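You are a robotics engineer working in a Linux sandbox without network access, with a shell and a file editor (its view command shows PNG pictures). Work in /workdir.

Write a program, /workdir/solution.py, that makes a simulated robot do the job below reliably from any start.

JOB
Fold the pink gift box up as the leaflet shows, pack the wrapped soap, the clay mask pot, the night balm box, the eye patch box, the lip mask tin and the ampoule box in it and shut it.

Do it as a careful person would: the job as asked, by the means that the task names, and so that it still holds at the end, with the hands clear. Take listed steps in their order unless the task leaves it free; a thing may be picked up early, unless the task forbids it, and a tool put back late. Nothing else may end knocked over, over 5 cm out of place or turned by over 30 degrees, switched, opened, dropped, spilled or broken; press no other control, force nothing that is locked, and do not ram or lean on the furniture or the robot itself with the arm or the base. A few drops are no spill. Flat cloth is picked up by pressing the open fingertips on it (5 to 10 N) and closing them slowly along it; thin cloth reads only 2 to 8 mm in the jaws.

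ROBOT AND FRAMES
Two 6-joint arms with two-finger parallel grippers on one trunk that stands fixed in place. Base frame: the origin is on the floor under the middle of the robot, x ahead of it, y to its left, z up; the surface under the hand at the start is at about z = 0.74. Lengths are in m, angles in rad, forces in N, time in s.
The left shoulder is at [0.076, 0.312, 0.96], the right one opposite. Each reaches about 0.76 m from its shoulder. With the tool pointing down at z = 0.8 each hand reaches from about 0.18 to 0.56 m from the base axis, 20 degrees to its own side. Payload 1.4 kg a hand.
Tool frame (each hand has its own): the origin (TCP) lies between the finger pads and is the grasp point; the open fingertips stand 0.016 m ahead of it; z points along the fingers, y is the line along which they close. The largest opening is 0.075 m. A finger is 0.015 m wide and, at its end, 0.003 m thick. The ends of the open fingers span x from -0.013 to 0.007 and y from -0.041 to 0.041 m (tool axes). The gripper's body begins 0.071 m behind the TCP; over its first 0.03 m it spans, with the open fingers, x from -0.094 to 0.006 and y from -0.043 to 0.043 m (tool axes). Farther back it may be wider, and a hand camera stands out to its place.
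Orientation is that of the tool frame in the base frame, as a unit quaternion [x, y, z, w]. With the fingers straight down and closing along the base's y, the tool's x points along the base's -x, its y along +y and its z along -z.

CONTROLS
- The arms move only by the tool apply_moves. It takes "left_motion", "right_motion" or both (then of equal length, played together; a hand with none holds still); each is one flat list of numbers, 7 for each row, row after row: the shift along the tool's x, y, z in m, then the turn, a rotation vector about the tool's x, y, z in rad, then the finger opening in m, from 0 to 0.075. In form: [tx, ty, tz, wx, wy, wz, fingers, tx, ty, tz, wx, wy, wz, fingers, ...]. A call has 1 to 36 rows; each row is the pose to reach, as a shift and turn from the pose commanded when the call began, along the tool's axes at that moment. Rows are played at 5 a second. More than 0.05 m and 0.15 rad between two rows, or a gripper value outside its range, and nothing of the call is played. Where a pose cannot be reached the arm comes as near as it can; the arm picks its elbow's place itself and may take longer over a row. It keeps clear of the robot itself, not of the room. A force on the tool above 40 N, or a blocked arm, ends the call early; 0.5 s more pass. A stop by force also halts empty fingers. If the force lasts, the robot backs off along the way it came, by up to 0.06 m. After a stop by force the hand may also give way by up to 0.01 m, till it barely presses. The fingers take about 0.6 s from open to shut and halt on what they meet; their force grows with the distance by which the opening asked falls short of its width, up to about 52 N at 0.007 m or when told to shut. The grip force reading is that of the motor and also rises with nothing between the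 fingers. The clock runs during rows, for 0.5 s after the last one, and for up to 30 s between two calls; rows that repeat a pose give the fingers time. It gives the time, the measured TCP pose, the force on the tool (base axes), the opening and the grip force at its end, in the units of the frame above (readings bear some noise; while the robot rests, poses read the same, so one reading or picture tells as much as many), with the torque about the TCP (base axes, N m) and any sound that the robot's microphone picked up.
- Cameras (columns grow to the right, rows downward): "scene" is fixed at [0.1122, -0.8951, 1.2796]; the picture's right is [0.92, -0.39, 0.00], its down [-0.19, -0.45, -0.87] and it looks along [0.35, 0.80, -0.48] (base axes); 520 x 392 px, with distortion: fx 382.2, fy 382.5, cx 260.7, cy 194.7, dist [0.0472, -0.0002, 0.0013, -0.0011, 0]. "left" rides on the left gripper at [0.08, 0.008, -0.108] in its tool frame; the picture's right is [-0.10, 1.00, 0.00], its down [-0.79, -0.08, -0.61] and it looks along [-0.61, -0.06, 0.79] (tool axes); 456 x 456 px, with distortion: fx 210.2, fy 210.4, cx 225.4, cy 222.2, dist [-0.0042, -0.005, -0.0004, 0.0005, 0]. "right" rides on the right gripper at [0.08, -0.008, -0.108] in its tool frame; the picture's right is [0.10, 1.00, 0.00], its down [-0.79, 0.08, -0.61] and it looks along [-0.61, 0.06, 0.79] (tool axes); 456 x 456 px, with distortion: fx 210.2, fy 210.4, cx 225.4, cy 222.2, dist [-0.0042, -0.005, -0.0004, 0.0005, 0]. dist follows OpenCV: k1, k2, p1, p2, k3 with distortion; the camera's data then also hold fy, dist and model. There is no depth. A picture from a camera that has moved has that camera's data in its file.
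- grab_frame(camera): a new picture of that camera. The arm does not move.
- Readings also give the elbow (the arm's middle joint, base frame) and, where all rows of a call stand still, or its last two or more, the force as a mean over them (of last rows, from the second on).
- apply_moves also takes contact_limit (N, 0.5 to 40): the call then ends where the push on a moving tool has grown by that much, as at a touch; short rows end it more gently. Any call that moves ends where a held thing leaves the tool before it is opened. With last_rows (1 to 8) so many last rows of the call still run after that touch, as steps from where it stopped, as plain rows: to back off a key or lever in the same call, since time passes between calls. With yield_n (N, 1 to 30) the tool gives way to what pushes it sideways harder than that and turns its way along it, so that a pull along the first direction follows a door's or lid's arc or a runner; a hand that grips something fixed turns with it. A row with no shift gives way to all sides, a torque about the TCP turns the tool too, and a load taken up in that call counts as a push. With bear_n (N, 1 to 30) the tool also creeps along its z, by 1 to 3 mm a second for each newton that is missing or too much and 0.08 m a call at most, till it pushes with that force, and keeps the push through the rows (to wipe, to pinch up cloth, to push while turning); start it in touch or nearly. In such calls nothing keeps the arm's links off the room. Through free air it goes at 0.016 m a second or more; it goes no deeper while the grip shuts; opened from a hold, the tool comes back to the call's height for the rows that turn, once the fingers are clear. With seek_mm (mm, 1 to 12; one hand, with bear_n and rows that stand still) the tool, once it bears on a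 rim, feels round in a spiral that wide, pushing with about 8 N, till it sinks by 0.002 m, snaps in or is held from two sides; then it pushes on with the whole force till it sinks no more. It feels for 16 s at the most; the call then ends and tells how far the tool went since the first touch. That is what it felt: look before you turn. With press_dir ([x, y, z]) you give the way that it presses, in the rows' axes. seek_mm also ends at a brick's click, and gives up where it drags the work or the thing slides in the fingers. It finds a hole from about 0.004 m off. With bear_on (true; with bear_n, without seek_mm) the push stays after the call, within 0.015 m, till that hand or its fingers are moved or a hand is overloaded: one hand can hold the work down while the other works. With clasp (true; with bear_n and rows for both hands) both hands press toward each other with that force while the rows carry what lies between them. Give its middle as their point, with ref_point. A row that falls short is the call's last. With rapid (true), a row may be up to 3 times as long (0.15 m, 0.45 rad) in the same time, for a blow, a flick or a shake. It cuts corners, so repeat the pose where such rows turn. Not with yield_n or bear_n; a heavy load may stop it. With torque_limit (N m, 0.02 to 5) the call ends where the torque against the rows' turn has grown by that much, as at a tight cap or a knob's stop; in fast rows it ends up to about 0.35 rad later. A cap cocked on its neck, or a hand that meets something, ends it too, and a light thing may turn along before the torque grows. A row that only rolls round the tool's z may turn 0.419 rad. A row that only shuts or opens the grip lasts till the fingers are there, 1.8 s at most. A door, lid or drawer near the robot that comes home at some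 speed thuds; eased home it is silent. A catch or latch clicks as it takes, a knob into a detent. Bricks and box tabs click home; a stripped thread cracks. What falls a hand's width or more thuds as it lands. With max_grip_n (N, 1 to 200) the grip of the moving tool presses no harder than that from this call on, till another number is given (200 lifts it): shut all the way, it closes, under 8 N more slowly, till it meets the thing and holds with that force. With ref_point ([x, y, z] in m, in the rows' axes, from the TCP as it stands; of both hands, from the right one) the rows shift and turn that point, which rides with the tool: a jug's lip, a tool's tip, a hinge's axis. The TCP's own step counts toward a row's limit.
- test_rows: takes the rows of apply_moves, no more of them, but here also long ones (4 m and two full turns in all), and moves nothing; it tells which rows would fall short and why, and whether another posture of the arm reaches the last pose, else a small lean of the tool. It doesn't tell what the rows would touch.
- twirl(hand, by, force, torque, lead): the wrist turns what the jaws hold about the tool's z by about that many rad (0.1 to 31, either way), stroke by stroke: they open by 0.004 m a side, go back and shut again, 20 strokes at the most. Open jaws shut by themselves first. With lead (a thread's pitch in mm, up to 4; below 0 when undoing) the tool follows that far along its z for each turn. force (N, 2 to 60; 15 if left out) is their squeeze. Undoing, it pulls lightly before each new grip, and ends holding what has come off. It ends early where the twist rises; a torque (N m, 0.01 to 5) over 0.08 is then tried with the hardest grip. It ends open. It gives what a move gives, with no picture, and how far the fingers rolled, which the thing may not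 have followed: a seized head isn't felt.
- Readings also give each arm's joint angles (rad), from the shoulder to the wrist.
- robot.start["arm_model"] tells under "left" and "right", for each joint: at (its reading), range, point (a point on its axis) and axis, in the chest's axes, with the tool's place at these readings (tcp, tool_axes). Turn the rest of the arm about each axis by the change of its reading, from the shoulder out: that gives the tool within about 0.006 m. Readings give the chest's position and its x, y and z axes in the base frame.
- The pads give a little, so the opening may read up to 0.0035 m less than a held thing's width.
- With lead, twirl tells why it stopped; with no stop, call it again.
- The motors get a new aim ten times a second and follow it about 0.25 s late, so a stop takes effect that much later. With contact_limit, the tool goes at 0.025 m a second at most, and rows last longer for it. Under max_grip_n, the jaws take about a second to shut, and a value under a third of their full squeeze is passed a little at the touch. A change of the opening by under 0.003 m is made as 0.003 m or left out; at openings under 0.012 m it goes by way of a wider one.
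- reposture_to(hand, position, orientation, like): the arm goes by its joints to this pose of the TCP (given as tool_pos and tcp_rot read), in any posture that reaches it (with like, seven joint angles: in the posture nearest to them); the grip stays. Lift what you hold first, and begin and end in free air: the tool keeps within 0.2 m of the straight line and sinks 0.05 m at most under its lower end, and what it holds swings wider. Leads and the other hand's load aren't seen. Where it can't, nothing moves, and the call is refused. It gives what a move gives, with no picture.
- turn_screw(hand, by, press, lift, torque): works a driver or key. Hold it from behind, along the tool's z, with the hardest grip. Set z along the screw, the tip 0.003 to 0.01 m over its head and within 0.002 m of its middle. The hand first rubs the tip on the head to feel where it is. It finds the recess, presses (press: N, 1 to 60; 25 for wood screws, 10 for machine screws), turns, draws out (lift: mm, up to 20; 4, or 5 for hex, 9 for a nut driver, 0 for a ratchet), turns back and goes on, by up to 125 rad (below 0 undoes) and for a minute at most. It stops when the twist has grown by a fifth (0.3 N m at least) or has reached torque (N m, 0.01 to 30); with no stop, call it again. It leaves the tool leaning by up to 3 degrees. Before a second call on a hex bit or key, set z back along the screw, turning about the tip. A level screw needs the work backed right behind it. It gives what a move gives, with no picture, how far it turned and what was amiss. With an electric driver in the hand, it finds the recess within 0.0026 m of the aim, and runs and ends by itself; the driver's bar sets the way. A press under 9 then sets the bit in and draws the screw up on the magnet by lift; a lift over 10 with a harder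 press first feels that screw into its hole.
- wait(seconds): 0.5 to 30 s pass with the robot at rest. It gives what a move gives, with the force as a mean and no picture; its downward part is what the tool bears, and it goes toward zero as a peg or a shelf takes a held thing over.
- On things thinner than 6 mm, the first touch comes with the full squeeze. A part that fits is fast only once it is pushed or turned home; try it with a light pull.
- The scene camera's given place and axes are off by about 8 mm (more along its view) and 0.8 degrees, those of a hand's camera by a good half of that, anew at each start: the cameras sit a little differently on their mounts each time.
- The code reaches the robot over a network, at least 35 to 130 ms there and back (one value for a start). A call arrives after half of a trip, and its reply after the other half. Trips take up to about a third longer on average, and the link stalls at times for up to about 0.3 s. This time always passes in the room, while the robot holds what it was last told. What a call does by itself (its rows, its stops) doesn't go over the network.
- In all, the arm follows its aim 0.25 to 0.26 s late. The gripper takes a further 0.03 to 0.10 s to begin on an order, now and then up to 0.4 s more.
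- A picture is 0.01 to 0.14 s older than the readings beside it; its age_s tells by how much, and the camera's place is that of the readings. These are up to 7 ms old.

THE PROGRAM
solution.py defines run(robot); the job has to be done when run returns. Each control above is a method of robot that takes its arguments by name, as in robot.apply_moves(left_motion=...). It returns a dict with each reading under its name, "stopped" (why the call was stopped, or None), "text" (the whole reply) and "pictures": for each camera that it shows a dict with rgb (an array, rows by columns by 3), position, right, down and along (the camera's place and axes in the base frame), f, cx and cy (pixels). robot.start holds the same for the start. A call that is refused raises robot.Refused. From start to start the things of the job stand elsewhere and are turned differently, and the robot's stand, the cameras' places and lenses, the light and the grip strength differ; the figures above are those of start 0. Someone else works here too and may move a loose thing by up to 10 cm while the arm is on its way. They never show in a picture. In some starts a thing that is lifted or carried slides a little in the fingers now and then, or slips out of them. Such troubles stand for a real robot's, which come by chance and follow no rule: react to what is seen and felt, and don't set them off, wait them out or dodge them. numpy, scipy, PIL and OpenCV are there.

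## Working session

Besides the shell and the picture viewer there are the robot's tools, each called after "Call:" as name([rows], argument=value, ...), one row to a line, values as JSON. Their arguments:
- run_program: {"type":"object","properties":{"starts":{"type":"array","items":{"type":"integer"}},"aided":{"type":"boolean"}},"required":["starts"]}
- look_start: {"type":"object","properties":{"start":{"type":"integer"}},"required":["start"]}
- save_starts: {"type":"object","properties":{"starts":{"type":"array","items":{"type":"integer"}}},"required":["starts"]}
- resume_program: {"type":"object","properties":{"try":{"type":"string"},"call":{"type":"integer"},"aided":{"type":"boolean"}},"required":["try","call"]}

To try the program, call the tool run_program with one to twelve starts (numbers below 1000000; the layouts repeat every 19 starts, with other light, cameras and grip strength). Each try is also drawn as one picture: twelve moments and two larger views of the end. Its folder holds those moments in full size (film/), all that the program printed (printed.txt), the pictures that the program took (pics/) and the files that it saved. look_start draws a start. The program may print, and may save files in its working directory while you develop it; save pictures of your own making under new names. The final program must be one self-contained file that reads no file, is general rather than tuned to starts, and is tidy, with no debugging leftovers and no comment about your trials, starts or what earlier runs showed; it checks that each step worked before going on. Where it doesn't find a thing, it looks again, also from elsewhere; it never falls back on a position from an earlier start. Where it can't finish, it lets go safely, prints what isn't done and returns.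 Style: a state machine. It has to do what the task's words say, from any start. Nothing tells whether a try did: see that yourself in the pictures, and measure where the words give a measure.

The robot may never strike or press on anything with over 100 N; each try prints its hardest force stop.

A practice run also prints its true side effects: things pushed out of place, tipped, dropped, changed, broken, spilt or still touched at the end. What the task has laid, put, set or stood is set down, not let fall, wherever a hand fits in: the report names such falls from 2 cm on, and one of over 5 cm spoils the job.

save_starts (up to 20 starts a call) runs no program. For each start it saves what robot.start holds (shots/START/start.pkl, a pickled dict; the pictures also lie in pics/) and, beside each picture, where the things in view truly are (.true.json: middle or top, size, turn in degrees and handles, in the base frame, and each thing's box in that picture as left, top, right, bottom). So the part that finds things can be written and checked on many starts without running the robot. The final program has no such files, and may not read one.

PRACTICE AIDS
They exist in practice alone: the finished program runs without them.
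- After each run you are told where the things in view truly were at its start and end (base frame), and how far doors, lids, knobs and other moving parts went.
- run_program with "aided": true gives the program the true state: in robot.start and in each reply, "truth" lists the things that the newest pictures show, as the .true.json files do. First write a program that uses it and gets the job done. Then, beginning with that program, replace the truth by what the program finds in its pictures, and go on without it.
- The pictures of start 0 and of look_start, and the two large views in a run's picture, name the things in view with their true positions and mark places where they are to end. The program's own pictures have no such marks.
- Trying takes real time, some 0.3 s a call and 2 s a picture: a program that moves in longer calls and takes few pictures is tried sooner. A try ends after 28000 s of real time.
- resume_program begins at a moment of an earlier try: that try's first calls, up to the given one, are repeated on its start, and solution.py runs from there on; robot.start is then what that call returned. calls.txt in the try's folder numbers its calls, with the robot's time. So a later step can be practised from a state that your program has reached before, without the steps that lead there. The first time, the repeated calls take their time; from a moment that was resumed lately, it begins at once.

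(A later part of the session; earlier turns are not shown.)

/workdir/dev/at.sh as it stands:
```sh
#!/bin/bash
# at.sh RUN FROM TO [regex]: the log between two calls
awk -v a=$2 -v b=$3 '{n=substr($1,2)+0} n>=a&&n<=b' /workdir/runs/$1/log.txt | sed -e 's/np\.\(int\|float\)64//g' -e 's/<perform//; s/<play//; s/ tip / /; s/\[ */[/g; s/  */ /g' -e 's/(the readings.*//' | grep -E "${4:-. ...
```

```bash
cd /workdir; grep -A30 CRASH runs/077_start11/log.txt | tail -9 | cut -c1-150; f(){ W=150 dev/at.sh $1 $2 $3 | sed -e 's/near=[0-9]* //; s/far=[0-9]* //; s/near [0-9].*back/back/; s/[nf][fb]e[= ][0-9/?]* *//g; s/front=[0-9]* //; s/top=[0-9]* //; s/inner=[0-9]* //' | grep -v -E 'PRINT|let_go|back_out|withdraw|travel|rise|fly|settle'; }; f 077_start11 934 1012
```

```text
    t=time.time(); ok=_perform0(rig,told,kinds,*a,**k)
                      ~~~~~~~~~^^^^^^^^^^^^^^^^^^^^^^^
  File "solution.py", line 1598, in perform
    team = rig.station(ways, groups, stroke.footing, 1.5 * unrest)
  File "solution.py", line 1392, in station
    self.slide(goal)
    ~~~~~~~~~~^^^^^^
  File "solution.py", line 2795, in _logged_slide
    say('SLIDE','by %.0f %.0f %.0f'%tuple((goal-rig.estimate.mean[:3])*[1000,1000,57.3]),'haul' if rig.handles() else 'drag'); _slide(rig,goal)
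#934 SEE deliver amp True | wra 1,7,0 | amp 1,2,-1 || amp true uvz [2 -31 11] yaw 90 tilt 0
#934 TURN pack 12 t=1434
#934 TURN shut 0 t=1434
#934 SLIDE by 0 0 14 haul
#936 pin<haul r [367 -72 30] err [0 -2 -3] w 39.0 g 0 F [-1 0 2] [447 -122 0 y-32 t0] back=20 
#938 pin<haul r [367 -71 30] err [0 0 -3] w 1.6 g 25 F [-1 0 2] [449 -123 0 y-32 t0] back=20 
#939 haul<slide r [359 -89 31] err [2 2 -4] w 1.6 g 26 F [5 3 0] [450 -122 0 y-20 t0] back=20 
#942 unpin<haul r [356 -93 36] err [-1 -1 1] w 40.6 g 0 F [2 3 -2] [448 -123 0 y-19 t0] back=20 
#943 unpin<haul r [361 -88 98] err [4 3 -1] w 40.6 g 0 F [1 0 -1] [448 -123 0 y-19 t0] back=20 
#946 LOOK good True 0.69 at 0.449 -0.123 -19 err [1.6 2.2 0.2] back 23/20? lid -6/-2? flap 33/3
#946 STROKE Shut ['back', 'lid'] (1, 0)
#951 GLANCE good True 0.71 at 0.450 -0.122 -19 err [2.6 2.7 -0. ] back 23/20 lid -6/-2 flap
#951 STROKE Shut ['back', 'lid'] (1, 0)
#953 play l [479 -33 37] err [-2 2 2] w 0.0 g 38 F [-3 2 2] [448 -123 0 y-19 t0] lid=-2 flap=32 
#955 play l [476 -45 34] err [-2 1 -1] w 0.0 g 38 F [-3 3 1] [448 -123 0 y-19 t0] lid=-2 flap=32 
#956 play r [359 -382 37] err [-2 -2 -1] w 0.0 g 38 F [1 0 2] [448 -123 0 y-19 t0] lid=-2 flap=32 nw=94 fw=92 
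#957 play r [440 -139 151] err [-4 0 -4] w 0.0 g 38 F [-6 0 0] [448 -123 0 y-19 t0] lid=30 flap=33 nw=94 fw=92 
#958 play l [496 -9 93] err [5 -2 -7] w 0.0 g 38 F [0 0 -3] [448 -123 0 y-19 t0] lid=30 flap=33 nw=94 fw=92 
#959 play r [447 -119 137] err [-4 0 -4] w 0.0 g 38 F [-7 -2 0] [448 -123 0 y-19 t0] lid=42 flap=33 nw=94 fw=92 
#960 play r [432 -173 56] err [-3 -3 -7] w 59.7 g 0 F [-2 -1 0] [449 -117 0 y-16 t0] back=90 lid=63 flap=32 
#961 play l [483 -42 147] err [2 -3 -5] w 0.0 g 38 F [-2 1 -2] [449 -117 0 y-16 t0] back=90 lid=63 flap=32 nw=94 fw=92 
#963 GLANCE good True 0.56 at 0.451 -0.117 -17 err [2.4 1.5 -1.4] back 88/90 lid 57/63 flap
#964 play r [438 -168 59] err [1 -3 -4] w 59.7 g 0 F [-5 -1 1] [453 -113 0 y-16 t0] back=90 lid=59 flap=32 nw=94 fw=92 
#968 GLANCE good True 0.59 at 0.451 -0.113 -17 err [-1.4 2.3 -0.9] back 88/90 lid 56/59 fla
#969 play r [437 -162 62] err [-1 -1 -1] w 59.7 g 0 F [-4 -2 0] [453 -112 0 y-16 t0] back=90 lid=59 flap=32 nw=94 fw=92 
#970 close l [473 -35 126] err [-3 -1 -7] w 0.0 g 38 F [7 -3 0] [453 -112 0 y-16 t0] back=90 lid=60 flap=33 nw=94 fw=92 
#973 close l [467 -51 98] err [-3 5 2] w 0.0 g 38 F [-6 5 1] [453 -112 0 y-16 t0] back=89 lid=73 flap=36 
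#975 close r [436 -162 57] err [-2 -1 1] w 59.7 g 0 F [0 -1 2] [453 -112 0 y-16 t0] back=89 lid=74 flap=33 
#976 close l [472 -52 80] err [1 0 1] w 0.0 g 38 F [-1 1 3] [453 -112 0 y-16 t0] back=89 lid=81 flap=33 
#977 close r [436 -161 53] err [-2 0 2] w 60.1 g 0 F [0 -1 3] [453 -112 0 y-16 t0] back=89 lid=81 flap=33 
#978 close l [473 -52 68] err [2 0 0] w 0.0 g 38 F [1 0 2] [453 -112 0 y-16 t0] back=90 lid=85 flap=33 
#979 close r [436 -162 48] err [-1 -1 2] w 59.7 g 0 F [0 -1 2] [453 -112 0 y-16 t0] back=90 lid=85 flap=33 
#980 close l [472 -52 61] err [1 0 1] w 0.0 g 38 F [0 0 5] [453 -112 0 y-16 t0] back=90 lid=88 flap=30 
#981 close r [437 -162 42] err [-1 -1 1] w 59.7 g 0 F [-1 1 2] [453 -112 0 y-16 t0] back=90 lid=88 flap=30 
#982 close l [493 3 96] err [5 -2 -3] w 0.0 g 38 F [6 -3 -1] [453 -112 0 y-16 t0] back=90 lid=82 flap=27 
#983 close r [437 -161 38] err [-1 0 2] w 60.1 g 0 F [-3 0 3] [453 -112 0 y-16 t0] back=90 lid=86 flap=27 
#984 close r [437 -161 36] err [-1 0 5] w 60.1 g 2 F [-3 -3 6] [453 -112 0 y-16 t0] back=90 lid=88 flap=27 
#985 close r [437 -159 35] err [-1 2 8] w 60.5 g 4 F [-2 -4 10] [453 -110 0 y-16 t0] back=90 lid=88 flap=26 
#986 close r [438 -163 100] err [1 2 -1] w 69.4 g 0 F [1 0 -4] [453 -109 0 y-16 t0] back=82 lid=54 flap=26 nw=93 fw=92
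#986 TURN shut 1 t=1507
#991 LOOK good True 0.76 at 0.454 -0.107 -16 err [1.7 4.4 -0.3] back 81/82 lid 54/54 flap 28/26
#991 STROKE Shut ['back', 'lid'] (1, 0)
#994 GLANCE good True 0.79 at 0.455 -0.110 -16 err [2.3 0.8 -0.4] back 81/82 lid 54/54 flap 26/
#994 STROKE Shut ['back', 'lid'] (1, 0)
#996 play l [480 -21 35] err [-3 1 1] w 0.0 g 39 F [1 1 2] [453 -109 0 y-16 t0] back=82 lid=54 flap=26 nw=93 n
#998 play l [479 -32 35] err [0 1 0] w 0.0 g 38 F [-6 4 2] [453 -109 0 y-16 t0] back=82 lid=54 flap=26 nw=93 n
#999 play r [448 -125 150] err [-1 2 -2] w 0.0 g 37 F [0 0 1] [453 -109 0 y-16 t0] back=82 lid=54 flap=26 nw=9
#1001 play r [453 -113 136] err [-1 -1 -1] w 0.0 g 37 F [-1 0 2] [453 -109 0 y-16 t0] back=82 lid=54 flap=26 n
#1002 play l [496 8 94] err [6 0 -6] w 0.0 g 39 F [0 0 -3] [453 -109 0 y-16 t0] back=82 lid=54 flap=26 nw=93 n
#1003 play r [455 -113 135] err [1 -1 -2] w 0.0 g 37 F [-1 0 0] [453 -109 0 y-16 t0] back=82 lid=54 flap=26 nw
#1004 play r [442 -163 58] err [0 -4 -5] w 60.1 g 0 F [-3 -1 0] [453 -109 0 y-16 t0] back=86 lid=69 flap=26 nw
#1005 play l [484 -27 149] err [3 -2 -3] w 0.0 g 39 F [-2 1 -3] [453 -109 0 y-16 t0] back=86 lid=69 flap=26 nw
#1007 GLANCE good True 0.53 at 0.455 -0.109 -16 err [2.2 1.5 -0.1] back 87/86 lid 61/69 flap 2
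#1008 play r [442 -163 58] err [0 -5 -4] w 60.1 g 0 F [-3 -1 1] [453 -109 0 y-16 t0] back=86 lid=69 flap=26 nw=93 nbe
#1012 GLANCE BAD False 0.51 at 0.455 -0.109 -16 err [1.2 -0.5 -0.1] back 87/88 lid 61/64 flap 2
```

```bash
cd /workdir; ls; wc -l dev/p[1-9]*_*.py dev/x_dev.py; ls runs | tail -20; cat /tmp/e.py
```

```text
__pycache__
bak_070
dev
dev_bak1
pics
runs
shots
solution.py
start0
states
v
   171 dev/p1_core.py
   143 dev/p2_box.py
   265 dev/p3_see.py
   186 dev/p4_know.py
   299 dev/p5_arm.py
   103 dev/p5_room.py
   376 dev/p6_rig.py
   318 dev/p7_fold.py
   409 dev/p8_wall.py
   328 dev/p9_pack.py
   119 dev/p9z_job.py
   148 dev/x_dev.py
  2865 total
074_start6
074_start7
075_start2
076_start0
076_start3
076_start5
076_start6
076_start7
077_start0
077_start1
077_start10
077_start11
077_start12
077_start13
077_start2
077_start3
077_start5
077_start6
077_start8
077_start9
MAXT=2100
MAXFAIL=4
```

```bash
cd /workdir; cat dev/p9z_job.py; cat dev/x_dev.py
```

```text
# ---------------------------------------------------------------- the job

SIDES = ("near", "far")
EARS = [f"{side} {end} ear" for end in ("front", "back") for side in SIDES]


class Job:
    """The state machine. Each state judges by what was last seen whether its part is done. If it
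    is, it names the next state; if not, it makes one stroke, whose outcome is looked at."""

    STATES = (("find the box", "survey", 4),        # its part, its method, its turns at most
              ("raise the sides", "sides", 30),
              ("fold the ears in", "ears", 24),
              ("fold the front wall over", "front_wall", 30),
              ("fold the lid's wings and flap", "lid_tabs", 40),
              ("raise the back wall", "back_wall", 5),
              ("pack the goods", "pack", 45),
              ("shut the lid", "shut", 6))

    def __init__(self, robot):
        self.rig = Rig(robot)
        self.packer = Packer(self.rig)
        self.waiting, self.turns = list(self.STATES), 0

    def run(self):
        while self.waiting and self.turns <= self.waiting[0][2]:
            self.take_turn()
        self.rig.let_go()
        left = ", ".join(part for part, _, _ in self.waiting)
        print(f"Not done: {left}." if left else "The box is packed and shut.")

    def take_turn(self):
        part, state, _ = self.waiting[0]
        try:
            self.rig.review()
            if getattr(self, state)():
                self.waiting, self.turns = self.waiting[1:], 0
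                return
        except Trouble as trouble:
            print(f"{part}: {trouble}")
            self.rig.let_go()
            if self.rig.room and not self.rig.unseen:
                self.rig.unseen = self.rig.right, Stroke()
        self.turns += 1

    def angle(self, name):
        return raised(self.rig.box, name)

    def lifted(self, name, least, stroke):
        """Whether a panel's edge is high enough for a stroke, which needs more once it has failed."""
        return self.angle(name) > least + 3 * min(self.rig.tries[stroke.__name__, name], 3)

    @staticmethod
    def need(made):
        if not made:
            raise Trouble("there is no room for the next stroke")

    def survey(self):
        rig = self.rig
        for hand in HANDS:                  # the fingers show how each camera sits
            rig.view(hand)
        view = rig.view("scene")
        if not rig.estimate.find(view):
            raise Trouble("the box isn't in sight")
        rig.estimate.update([view])
        rig.look(rig.right)
        view.correct(rig.estimate.mean[ERRORS["scene"]])
        rig.room = Room(view, rig.box)
        rig.look(rig.left, (0.0, 0.12))
        return True

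    def sides(self):
        for name in SIDES:
            if self.angle(name) < 78:
                return self.need(scoop_side(self.rig, name) if self.lifted(name, 11, Scoop)
                                 else claw_up(self.rig, name))
        return True

    def ears(self):
        for name in EARS:
            if self.angle(name) < 68:
                return self.need(fork_ear(self.rig, name))
            if "back" in name and self.angle(name) < 87:
                return self.need(squeeze_ear(self.rig, name))
        return True

    def front_wall(self):
        wall, bend = self.angle("front"), self.angle("inner")
        if wall > 80 and bend > 165:
            return True
        return self.need(tuck_front(self.rig) if wall > 20 and bend > 50
                         else lift_front(self.rig) if bend > 70
                         else scoop_inner(self.rig) if self.lifted("inner", 11, Scoop)
                         else claw_up(self.rig, "inner"))

    def lid_tabs(self):
        for name, least, lasts in (("near wing", 87, (136, 126, 116)),
                                   ("far wing", 87, (136, 126, 116)), ("flap", 35, (96,))):
            angle = self.angle(name)
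            if angle < least:
                return self.need(clamp_down(self.rig, name) if angle > 55
                                 else self.lifted(name, 17, Pinch) and swing_up(self.rig, name, *lasts)
                                 or claw_up(self.rig, name))
        return True

    def back_wall(self):
        return self.angle("back") + self.angle("lid") > 12 or self.need(hoist_back(self.rig))

    def pack(self):
        return self.packer.step()

    def shut(self):
        return self.angle("back") + self.angle("lid") > 172 or self.need(shut_lid(self.rig))


def run(robot):
    Job(robot).run()


# ---- development harness
import pickle, os, copy, time, io, inspect, traceback
np.set_printoptions(linewidth=220,suppress=True,precision=3)
INRUN='runs' in os.getcwd()
LOG=open('log.txt','w') if INRUN else None
NAMES={'right side':'near','left side':'far','front wall':'front','wall top':'top','inner wall':'inner','back wall':'back','lid':'lid','lid flap':'flap','right lid wing':'near wing','left lid wing':'far wing','right front ear':'near front ear','left front ear':'far front ear','right back ear':'near back ear','left back ear':'far back ear'}
ITEMS=['wrapped soap','clay mask pot','night balm box','eye patch box','lip mask tin','ampoule box']
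CHEAT=False; RESUME=None; UNTIL=None; MAXT=3000; MAXFAIL=4
class D:
    n=0; log={}; T={}; fresh=[]; tag=''; prints=0; fails=0
class Enough(Exception): pass
def say(*a): print(f'#{D.n}',*a,file=LOG,flush=True)
def print(*a,**k):
    import builtins
    if 'file' not in k and INRUN: say('PRINT',*a); D.prints+=1
    else: builtins.print(*a,**k)
_call=Rig.call
def _note(rig,r):
    if r.get('truth'): D.fresh=[t['name'].replace('pink gift box ','') for t in r['truth']]
    for t in r.get('truth') or []: D.T[t['name'].replace('pink gift box ','')]=t
    D.log[D.n]=dict(last={k:v for k,v in rig.reading.items() if k not in('pictures','truth','arm_model')},T=dict(D.T),fresh=list(D.fresh),pics=dict(r.get('pictures') or {}),tag=D.tag,aim={h:a.aim for h,a in rig.arms.items()},mem={'tag':D.tag})
def _logged(rig,name,**kw):
    if rig.reading['time']>MAXT: raise Enough('time')
    r=_call(rig,name,**kw); D.n+=1; _note(rig,r)
    if name not in('grab_frame','test_rows'):
        f=inspect.currentframe().f_back; who=[]
        while f and len(who)<2:
            if f.f_code.co_name not in('move','call','main','run','<module>','<genexpr>','_perform') and not (f.f_code.co_name=='play' and isinstance(f.f_locals.get('self'),Arm)): who.append(f.f_code.co_name)
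            f=f.f_back
        for h in HANDS:
            if h+'_motion' in kw: st(rig.arms[h],'  '+'<'.join(who))
    if name=='apply_moves' and 'out of reach' in r['text']: say('SHORT',[x for x in r['text'].split('\n') if 'out of reach' in x][0][55:])
    if r.get('stopped'): say('STOP',r['stopped'][:110])
    if r.get('heard'): say('SOUND',r['heard'])
    return r
Rig.call=_logged
def truebox():
    b=D.T['pink gift box']; return Box(b['centre'][0],b['centre'][1],np.radians((b['yaw']+360)%360-180),{v:np.radians(D.T[k]['now']) for k,v in NAMES.items() if k in D.T})
def short(n): return ''.join(w[0] if i or ' ' in n else w for i,w in enumerate(n.split()))
def truth():
    if 'pink gift box' not in D.T: return ''
    b=D.T['pink gift box']
    return f"[{b['centre'][0]*1000:.0f} {b['centre'][1]*1000:.0f} {(b['centre'][2]-0.741)*1000:.0f} y{(b['yaw']+360)%360-180:.0f} t{b['tilt']}] "+' '.join(f"{short(v)}={D.T[k]['now']:.0f}" for k,v in NAMES.items() if k in D.fresh and abs(D.T[k]['now'])>0.7)
def st(arm,tag=''):
    T=arm.tool(); say(tag,arm.hand[0],'tip',((carry(T,TIP)-[0,0,TABLE])*1000).round().astype(int),'err',((carry(T,TIP)-carry(arm.goal,TIP))*1000).round().astype(int),f"w {arm.get('gripper_width')*1000:.1f} g {arm.get('grip_force'):.0f} F",np.round(arm.get('force')).astype(int),truth())
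class _P(pickle.Pickler):
    def persistent_id(s,o): return o.__name__ if isinstance(o,type) and globals().get(o.__name__) is o and o.__module__==__name__ else None
class _U(pickle.Unpickler):
    def persistent_load(s,i): return globals()[i]
def Pick(o):
    f=io.BytesIO(); _P(f).dump(o); return f.getvalue()
def Unpick(b): return _U(io.BytesIO(b)).load()
def snap(job):
    rig=job.rig; robot=rig.robot; keep=rig.reading; rig.robot=None
    rig.reading={k:v for k,v in keep.items() if k not in('pictures','truth')}
    D.log[D.n]['state']=Pick(job); rig.robot=robot; rig.reading=keep
_turn=Job.take_turn
def _take_turn(job):
    if UNTIL and job.waiting[0][1]==UNTIL: raise Enough('until')
    snap(job); D.tag=job.waiting[0][1]; say('TURN',D.tag,job.turns,f"t={job.rig.reading['time']:.0f}"); before=D.prints; _turn(job)
    D.fails=D.fails+1 if D.prints>before else 0
    if D.fails>=MAXFAIL: raise Enough('troubles')
Job.take_turn=_take_turn
_perform0=perform
def _perform(rig,plan,kinds,*a,**k):
    def told(box,*kind):
        s=plan(box,*kind)
        if box.x!=0: say('STROKE',type(s).__name__,[n for n in PANELS if s.outcomes and n in s.outcomes[0][0]],kind)
        return s
    t=time.time(); ok=_perform0(rig,told,kinds,*a,**k)
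    if not ok: say('NOROOM',f'{time.time()-t:.0f}s')
    return ok
perform=_perform
_slide=Rig.slide
def _logged_slide(rig,goal):
    say('SLIDE','by %.0f %.0f %.0f'%tuple((goal-rig.estimate.mean[:3])*[1000,1000,57.3]),'haul' if rig.handles() else 'drag'); _slide(rig,goal)
Rig.slide=_logged_slide
def main(job): job.run()
def run(robot):
    if robot.start.get('time',9)>1:
        L=pickle.load(open('/workdir/states/%s.pkl'%os.getcwd().split('_')[-1],'rb')); D.n=max(L); e=L[D.n]; D.T=dict(e['T']); D.fresh=e['fresh']
        D.log=L; job=Unpick(e['state']); job.rig.robot=robot; job.rig.left.laden=job.rig.right.laden=False; job.waiting=list(Job.STATES[-len(job.waiting):])
    else:
        job=Job(robot); _note(job.rig,robot.start); D.log[0]['start']={k:v for k,v in robot.start.items() if k!='pictures'}
    try: main(job)
    except (Trouble,Enough) as e: say('END',repr(e))
    except Exception: say('CRASH',traceback.format_exc())
    finally: say('FIN',f"t={job.rig.reading['time']:.0f}",truth()); pickle.dump(D.log,open('log.pkl','wb'))
_update=Estimate.update
def _logged_update(E,views,groups=()):
    before=Pick((E,[(v.camera,v.given,v.pivot,v.gain,np.packbits(v.free>0)) for v in views],list(groups))); t=time.time()
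    mean0,cov0=E.mean.copy(),E.cov.copy()
    ok=_update(E,views,groups); D.log[D.n].setdefault('updates',[]).append(before); o=''
    if 'pink gift box' in D.T:
        b=truebox(); c=carry(E.box.frame(),[0,0.002,0]); o=f"err {np.array([(c[0]-b.x)*1000,(c[1]-b.y)*1000,np.degrees(E.mean[2]-b.yaw)]).round(1)} "
        o+=' '.join(f"{short(v)} {E.angle(v):.0f}/{D.T[k]['now']:.0f}{'' if k in D.fresh else '?'}" if k in D.T else f"{short(v)} {E.angle(v):.0f}/-" for k,v in NAMES.items() if abs(E.angle(v))>2.5 or abs(D.T.get(k,{}).get('now',0))>2.5)
    else: o=' '.join(f"{short(v)} {E.angle(v):.0f}" for v in NAMES.values() if abs(E.angle(v))>2.5)
    bad=False
    if 'pink gift box' in D.T and D.n>0:
        wrong=[v for k,v in NAMES.items() if k in D.fresh and v not in('top','inner') and abs(E.angle(v)-D.T[k]['now'])>10]
        bad=not ok or wrong or np.hypot(c[0]-b.x,c[1]-b.y)>0.013 or ('inner wall' in D.fresh and abs(E.angle('top')+E.angle('inner')-np.degrees(b.folds['top']+b.folds['inner']))>14)
    say('GLANCE' if inspect.currentframe().f_back.f_code.co_name=='glance' else 'LOOK','BAD' if bad else 'good',ok,f'{E.agreement:.2f} at {E.mean[0]:.3f} {E.mean[1]:.3f} {np.degrees(E.mean[2]):.0f}',o,f'{time.time()-t:.1f}s')
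    if bad and CHEAT:
        E.mean,E.cov=mean0,cov0
        c=carry(b.frame(),[0,-0.002,0]); E.place(Box(c[0],c[1],b.yaw),0.003)
        for k,v in NAMES.items():
            if k in D.fresh: E.assume(v,np.radians(D.T[k]['now']),0.03)
        return True
    return ok
Estimate.update=_logged_update
def tv(*names):
    inv={v:k for k,v in NAMES.items()}
    return ' '.join(f"{short(n)}={D.T[inv[n]]['now']:.1f}{'' if inv[n] in D.fresh else '?'}" for n in names if inv[n] in D.T)
def local(arm):
    return (carry(inverse(truebox().frame()),carry(arm.tool(),TIP))*1000+[0,2,0]).round().astype(int)
def item_err(it):
    t=D.T.get(it.name)
    if t is None: return ''
    T=it.place; dy=(math.degrees(math.atan2(T[1,0],T[0,0]))-t['yaw']+it.period/2)%it.period-it.period/2
    return f"{it.name[:3]} {(T[0,3]-t['centre'][0])*1000:.0f},{(T[1,3]-t['centre'][1])*1000:.0f}"+('' if it.is_round else f",{dy:.0f}")+('' if it.name in D.fresh else '?')
def item_true(it):
    t=D.T.get(it.name)
    if t is None or 'pink gift box' not in D.T: return ''
    c=carry(inverse(truebox().frame()),t['centre'])*1000+[0,2,0]
    return f"{it.name[:3]} true uvz {c.round().astype(int)} yaw {(t['yaw']-D.T['pink gift box']['yaw'])%180:.0f} tilt {t['tilt']}"
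_notice=Item.notice
def _logged_notice(it,view,sought):
    ok=_notice(it,view,sought)
    if ok: D.seen.append(item_err(it) or it.name[:3])
    return ok
Item.notice=_logged_notice
_behold=Packer.behold
def _logged_behold(P,arm,item,sought=None):
    D.seen=[]; before=[(i.place,i.lost) for i in P.items]; ok=_behold(P,arm,item,sought)
    D.log[D.n]['behold']=(arm.hand,before,D.lastview.pose,np.packbits(D.lastview.free>0))
    say('SEE',inspect.currentframe().f_back.f_code.co_name,item.name[:3],ok,'|',' | '.join(D.seen),'||',item_true(item)); return ok
Packer.behold=_logged_behold
_view=Rig.view
def _logged_view(rig,camera):
    D.lastview=_view(rig,camera); return D.lastview
Rig.view=_logged_view
_fetch=Packer.fetch
def _logged_fetch(P,item,grip,put):
    say('FETCH',item.name,grip.arm.hand,grip.kind[1:],f'w{grip.width*1000:.0f}','seat %.0f %.0f %.0f'%tuple((put.seat[:3,3]-[0,0,FLOOR])*1000) if put.seat is not None else 'spot %.2f %.2f'%tuple(put.spot[:2,3]),f'{put.cost:.1f}')
    return _fetch(P,item,grip,put)
Packer.fetch=_logged_fetch
```

```bash
cd /workdir; cat dev/p6_rig.py
```

```text
# ---------------------------------------------------------------- looking and making room

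SPOTS = (("lid", -0.2), ("floor", -0.04), ("floor", 0.04), ("front", 0.1), ("inner", 0.165))
TIPS = ((0, 0), (18, 0), (34, 0), (-20, 0), (0, 18), (0, -18), (0, 34), (0, -34), (25, 25), (25, -25))
GAZE = np.array([0.024, 0.0, 0.156])    # middle of what a hand's camera sees best, tool frame


def heading(degrees):
    return np.array([math.cos(math.radians(degrees)), math.sin(math.radians(degrees)), 0.0])


def upright(degrees, tip_forward=0.0, tip_aside=0.0):
    """Fingers down with the camera side towards a heading, or tipped away from the camera,
    or to its side."""
    return axes(-UP, heading(degrees)) @ rot_exp(np.radians([tip_aside, -tip_forward, 0.0]))


def places(x, y, yaw):
    """Motions on the table, as an array of poses."""
    x, y, yaw = np.broadcast_arrays(x, y, yaw)
    T = np.tile(np.eye(4), x.shape + (1, 1))
    T[..., 0, 0], T[..., 0, 1], T[..., 0, 3] = np.cos(yaw), -np.sin(yaw), x
    T[..., 1, 0], T[..., 1, 1], T[..., 1, 3] = np.sin(yaw), np.cos(yaw), y
    return T


class Way:
    """A way of doing a step: the arm, its farthest poses for the box at the origin, what speaks
    against it, and whatever else the step needs."""
    elbow = 0.0                         # how far the elbow has to be bent at the first pose
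    point = None                        # where it presses the box on the table
    own = beside = slice(None)          # the poses of its own and of the other arm that meet

    def __init__(self, arm, poses, cost=0.0, **details):
        self.arm, self.poses, self.cost = arm, np.array(poses), cost
        self.__dict__.update(details)

    def reached(self, T, spare):
        """For each of some places of the box, whether the arm reaches all of the poses."""
        good = self.arm.kin.solve(T @ self.poses[0])[:, 2] > self.elbow + 8 * spare
        if self.point is not None:
            good &= self.arm.rig.room.bears(T, [self.point], 0.02 + self.width / 2)
        for target in self.poses:
            good[good] = self.arm.reaches(T[good] @ target, spare)
        return good

    def price(self, T):
        return self.cost + 0.3 * self.arm.effort(T @ self.poses[0])


class Rig:
    """The robot with its newest reading, and what it knows of the box and the table."""

    def __init__(self, robot):
        self.robot, self.reading, self.heard = robot, dict(robot.start), ""
        self.estimate, self.room = Estimate(), None
        self.unseen = None                  # the arm and the stroke whose outcome isn't seen yet
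        self.tries, self.dice = collections.Counter(), np.random.default_rng(0)
        self.arms = {hand: Arm(self, hand) for hand in HANDS}
        self.left, self.right = self.arms.values()

    def call(self, name, **arguments):
        reply = getattr(self.robot, name)(**arguments)
        self.reading, self.heard = self.reading | reply, self.heard + (reply.get("heard") or "")
        return reply

    def picture(self, camera):
        return self.call("grab_frame", camera=camera)["pictures"][camera]

    @property
    def box(self):
        return self.estimate.box

    @property
    def place(self):
        """Motion from the box at the origin to where it stands."""
        return places(*self.estimate.mean[:3])

    @property
    def model(self):
        """The box as it is folded now, at the origin."""
        return self.box.moved(0, 0, 0)

    def view(self, camera):
        picture = self.picture(camera)
        view = View(picture) if camera == "scene" else self.arms[camera].view(picture)
        view.correct(view.gain @ self.estimate.mean[ERRORS[camera]])
        for hand in set(HANDS) - {camera}:
            self.arms[hand].hide(view)
        return view

    def face(self, arm, point, avoid=None):
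        """Bring a hand's camera over a point, or as near to that as it gets."""
        inward = unit((arm.kin.base - point) * [1, 1, 0])
        ways = [(degrees, tip, back) for degrees in range(0, 360, 15) for tip in (0, 15, 30)
                for back in (0, 0.05, 0.1, 0.15, -0.05)]
        poses = np.array([tool_at(point + back * inward, upright(degrees, tip), GAZE)
                          for degrees, tip, back in ways])
        cost = arm.effort(poses) + [0.02 * tip + 20 * abs(back) for _, tip, back in ways]
        if avoid is not None:
            cost += 5 * np.maximum(poses[:, :3, 0] @ avoid[:3, 0], 0)
        self.reach(arm, poses[np.argmin(cost + 100 * ~arm.reaches(poses))])

    def look(self, arm, at=(0.0, 0.0), groups=()):
        """Look at the box from over a point of it, and from elsewhere if that doesn't do."""
        self.estimate.loosen(0.01, *CREASES)
        if abs(arm.other.goal[1, 3] - self.box.y) < 0.3:
            self.park(arm.other)
        for attempt in range(4):
            self.face(arm, carry(self.box.frame(), [*at, 0.0]), arm.goal if attempt else None)
            views = [self.view(arm.hand), self.view("scene")]
            if attempt > 1:
                self.estimate.find(views[1])
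            if self.estimate.update_widely(views, groups):
                return
            self.estimate.disturb(0.02)
        raise Trouble("the box isn't seen as expected")

    def glance(self, arm):
        """From where a hand is about to work, make sure of where the box stands."""
        before = self.place
        self.estimate.disturb(0.004)
        seen = self.estimate.update([self.view(arm.hand), self.view("scene")])
        shift, angle = apart(before, self.place)
        if not seen or shift > 0.02 or angle > 0.15:
            raise Trouble("the box isn't where it was")

    def review(self):
        """See what the last stroke has done."""
        if self.unseen:
            arm, stroke = self.unseen
            self.estimate.disturb(0.008)
            self.estimate.loosen(0.07, *[name for name in CREASES if any(
                self.estimate.angle(crease) > 5 for crease in lineage(name)[:-1])])
            self.look(arm, stroke.watched, stroke.outcomes)
            self.unseen = None

    def holds(self, spots=SPOTS, later=(), width=0.0):
        """The ways to press on the box with the fingertips, where it lies on the table, clear
        of its panels as they are now and as they will be folded later."""
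        model, found = self.model, []
        rims, frames = np.vstack([model.folded(f).rims() for f in ({}, *later)]), model.frames()
        tips = [tip for tip in TIPS if not (width and tip[1])]
        for (name, v), u in itertools.product(spots, (0.0, -0.05, 0.05)):
            if carry(frames[name], [u, v, 0.0])[2] > TABLE + 0.006:
                continue
            point = np.array([u, v, TABLE + CARD])
            for degrees, tip in itertools.product(range(0, 360, 20), tips):
                T = tool_at(point, upright(degrees, *tip))
                if not touches([shifted(T, k * UP) for k in (0, 0.02, 0.04)], width, rims, 0.009):
                    asked = shifted(T, -0.04 * T[:3, 2] * [1, 1, 0])    # as the wrist gives way
                    found += [Way(arm, [T, shifted(T, 0.08 * UP), asked], point=point, width=width,
                                  cost=0.06 * math.hypot(*tip) + 10 * abs(u), own=slice(0, 3, 2))
                              for arm in self.arms.values()]
        return found

    def team(self, ways, helps, T, spare, limit):
        """For a place of the box, the best of some ways of doing a step and the best of each group
        of ways for the other hand to help, if less than a limit speaks against the whole."""
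        best, helpers = None, {}
        for way in sorted(ways, key=lambda way: way.cost):
            price, team, other = way.price(T), [way], way.arm.other
            for n, group in enumerate(helps):
                if price >= limit:
                    break
                if (other, n) not in helpers:
                    poses = T @ np.array([each.poses for each in group])
                    good = (np.array([each.arm is other for each in group])
                            & (self.room.at(self.room.inside, poses[:, 0, :3, 3]) > 0.025 + spare))
                    good[good] = other.reaches(poses[good], spare).all(1)
                    helpers[other, n] = ([*itertools.compress(group, good)],
                                         other.kin.balls(poses[good, group[0].own]))
                group, balls = helpers[other, n]
                if not group:
                    price = np.inf
                    break
                gaps = arms_apart(way.arm.kin.balls(T @ way.poses[group[0].beside]), balls)
                costs = np.where(gaps > 0.006 + spare / 2, 250 * np.maximum(0.03 - gaps, 0)
                                 + [each.cost for each in group], np.inf)
                price, team = price + costs.min(), team + [group[int(np.argmin(costs))]]
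            if price < limit:
                limit, best = price, team
        return limit, best

    def choose(self, ways, helps, footing, goals, fares, spare, limit=np.inf):
        """Of some places of the box, in the order of what it costs to get there, the best one for
        a step: what speaks against it, the place, and the ways to work there."""
        T, best = places(*goals.T), (limit, None, None)
        able = (np.array([way.reached(T, spare) for way in ways]) & self.room.bears(T, footing, spare)
                & (self.room.leeway(self.model, T) > 0.008 + spare))
        found = 0
        for k in np.flatnonzero(able.any(0))[:400]:
            if fares[k] + 2 > best[0] or found > 60:
                break
            price, team = self.team([*itertools.compress(ways, able[:, k])], helps, T[k], spare,
                                    best[0] - fares[k])
            best = (price + fares[k], goals[k], team) if team else best
            found += best[0] < np.inf
        return best

    def station(self, ways, helps=(), footing=(), unrest=0.0):
        """See to it that the box stands where one of some ways of doing a step is in reach,
        together with one way of each group of helps, and with the points of footing over the
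        table; unrest speaks against its present place. It gives the best ways, or None."""
        for _ in range(5 if ways and all(helps) else 0):
            now = self.estimate.mean[:3].copy()
            price, _, team = min((self.choose(ways, helps, footing, now[None], [unrest + fare], spare)
                                  for spare, fare in ((0.008, 0), (0.0, 3))), key=lambda best: best[0])
            for spare, step in ((0.016, 0.03), (0.008, 0.02), (0.003, 0.013)):
                shifts = np.array(np.meshgrid(*[step * scale * np.arange(-count, count + 1) for
                                                scale, count in ((1, 9), (1.5, 8), (8, 5))]))
                shifts = shifts.reshape(3, -1).T
                fares = 3 + 15 * np.linalg.norm(shifts * [1, 1, 0.2], axis=1)
                order = np.argsort(fares)[1:]
                order = order[fares[order] + 2 < price]
                order = order[self.room.passable(self.model, now, shifts[order])]
                goal = self.choose(ways, helps, footing, now + shifts[order], fares[order], spare,
                                   price)[1]
                if goal is not None:
                    break
            if goal is None:
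                return team
            self.slide(goal)
            unrest = 0.0
        return None

    def fly(self, arm, T, width=OPEN, height=0.1):
        """Bring a hand to a pose in free air, as high as it takes to pass over the box."""
        rims = self.box.rims()
        for height in np.arange(height, 0.24, 0.04):
            since, over = arm.lifted(arm.goal, height), arm.lifted(T, height)
            if not touches(arm.route(over, since)[1:-1] or [over], OPEN, rims, 0.015):
                break
        arm.rise(height)
        arm.travel(over, width)
        if over is not T:
            arm.move(T)

    def park(self, arm):
        """Bring a hand to where it waits, and the other one too if that is in its way."""
        if arm.free_to(arm.berth):
            self.fly(arm, arm.berth)
        else:
            self.withdraw()

    def withdraw(self):
        """Bring both hands to where they wait, from wherever they are."""
        for arm in [self.left, self.right] * 8:
            if apart(arm.goal, arm.berth)[0] > 0.001:
                with contextlib.suppress(Halt):
                    if carry(arm.goal, TIP)[2] > TABLE + 0.08 and arm.free_to(arm.berth):
                        self.fly(arm, arm.berth)
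                        continue
                with contextlib.suppress(Halt):
                    arm.back_out()

    def clear_for(self, arm, poses):
        """Take the other hand out of the way of one that is to go to some poses."""
        over = [arm.lifted(T, 0.1) for T in (arm.goal, poses[0])]
        if arm.gap(over + arm.route(poses[0]) + list(poses)) < 0.025:
            self.park(arm.other)

    def reach(self, arm, T, width=OPEN):
        """Bring a hand to a pose over the box."""
        self.clear_for(arm, [T])
        self.fly(arm, T, width, 0.07)

    def join(self, arm, T, width):
        """Bring a hand to a pose over the box, round the other one, which holds the box."""
        arm.rise(0.1)
        enough = min(0.015, arm.gap([T]) - 0.002, arm.gap([arm.goal]) - 0.002)
        away = unit((arm.kin.base - arm.other.kin.base) + (T - arm.other.goal)[:3, 3] * [3, 3, 0])
        shifts = [far * turn(UP, angle) @ away + up * UP for far in (0.06, 0.12, 0.18)
                  for up in (0.02, 0.08) for angle in (0.0, 0.8, -0.8)]
        detours = [[]] + [[shifted(T, way)] for way in shifts] + [
            [shifted(arm.goal, way), shifted(T, way)] for way in shifts] + [[arm.berth]]
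        for stops in detours:
            legs = zip([*stops, T], [arm.goal, *stops])
            if all(arm.reaches(end) and arm.gap(arm.route(end, since)) > enough
                   for end, since in legs):
                break
        for stop in (*stops, T):
            arm.travel(stop, width)

    def pin(self, hold, force=12.0):
        """Press the box on the table, or take it by a side."""
        arm, (T, over) = hold.arm, self.place @ hold.poses[:2]
        if hold.point is None:
            self.reach(arm, over, 0.04)
            arm.move(T, step=0.02, hold=1)
            arm.settle(0.003)
            arm.move(width=0, hold=2, max_grip_n=20)
        else:
            self.reach(arm, over, hold.width)
            arm.bear(T, carry(self.place, hold.point), force)
            if T[2, 2] < -0.99:
                arm.feel(TIP, TABLE + CARD)

    def unpin(self, hold):
        if hold.point is None:
            hold.arm.move(width=0.04, hold=1, max_grip_n=200)
        else:
            hold.arm.lift_off()
        over = shifted(hold.arm.goal, 0.065 * UP)
        if hold.arm.gap([over]) > 0.008:
            hold.arm.move(over)
        else:
            self.withdraw()

    def let_go(self):
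        """After a mishap, open both hands a little and bring them back to where they wait."""
        for arm in self.arms.values():
            arm.resume()
            arm.laden = False
            with contextlib.suppress(Halt):
                arm.move(width=min(arm.get("gripper_width") + 0.02, OPEN), hold=2, max_grip_n=200)
        self.withdraw()

    def handles(self, later=()):
        """The ways to take the box by a side that stands, clear of its other panels as they are
        now and as they will be folded later."""
        model, found = self.model, []
        for name in ("near", "far"):
            angle = math.degrees(model.folds[name])
            own = [panel for panel in PANELS if name in lineage(panel)]
            rims = np.vstack([model.folded(folds).rims(*own) for folds in ({}, *later)])
            for side, pitch, along in itertools.product(
                    (1, -1) if angle > 70 else (), (0, 18, -18, 35, -35), (0.0, 0.025, -0.025)):
                crease = Crease(model, name, along)
                T = tool_at(crease.at(crease.length - 0.02, angle), crease.grip(angle, side, pitch))
                poses = [T, shifted(T, 0.07 * UP)]
                if (not touches(poses, 0.04, rims, 0.009)
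                        and along * (T[:3, 0] @ crease.axis) > -0.001):
                    found += [Way(arm, poses, 0.03 * abs(pitch) + 10 * abs(along))
                              for arm in self.arms.values()]
        return found

    def slide(self, goal):
        """Move the box on the table, as far towards a goal as one hand gets."""
        now = self.estimate.mean[:3].copy()
        stops = np.linspace(now, goal, int(np.linalg.norm((goal - now) * [1, 1, 0.2]) / 0.012) + 2)
        path, handles = places(*stops.T), self.handles()
        ways = handles or self.holds([("floor", 0.0), ("lid", -0.17)], width=OPEN)
        counts = [np.cumprod(way.reached(path, 0.0)).sum() for way in ways]
        count, way = max(zip(counts, ways), key=lambda item: (item[0], -item[1].price(path[0])))
        if count < 2:
            raise Trouble("the box is out of reach")
        self.clear_for(way.arm, path[[0, count // 2, count - 1]] @ way.poses[1])
        (self.haul if handles else self.drag)(way, path[:count])
        self.estimate.mean[:3] = stops[count - 1]
        self.estimate.disturb(0.015)
        self.look(way.arm)

    def haul(self, handle, path):
        """Move the box by a side."""
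        self.pin(handle)
        handle.arm.move(*path @ shifted(handle.poses[0], 0.002 * UP), hold=1)
        handle.arm.settle(0.003)
        self.unpin(handle)

    def drag(self, hold, path):
        """Move the box with the open fingertips pressed on it."""
        arm, point, T = hold.arm, hold.point, hold.poses[0]
        self.pin(hold, 13.0)
        way = carry(path[-1], point) - carry(path[0], point)
        friction = -4 * way / (np.linalg.norm(way) + 0.01)
        for part in np.array_split(path, len(path) // 8 + 1):
            arm.move(*[arm.pressing(P @ T, carry(P, point), 13 * UP + friction) for P in part])
            arm.keep(part[-1] @ T, 13)
        for _ in range(3):
            if apart(path[-1] @ T, arm.tool())[0] > 0.006:
                arm.move(hold=1)
                arm.keep(path[-1] @ T, 13)
        arm.lift_off()
```

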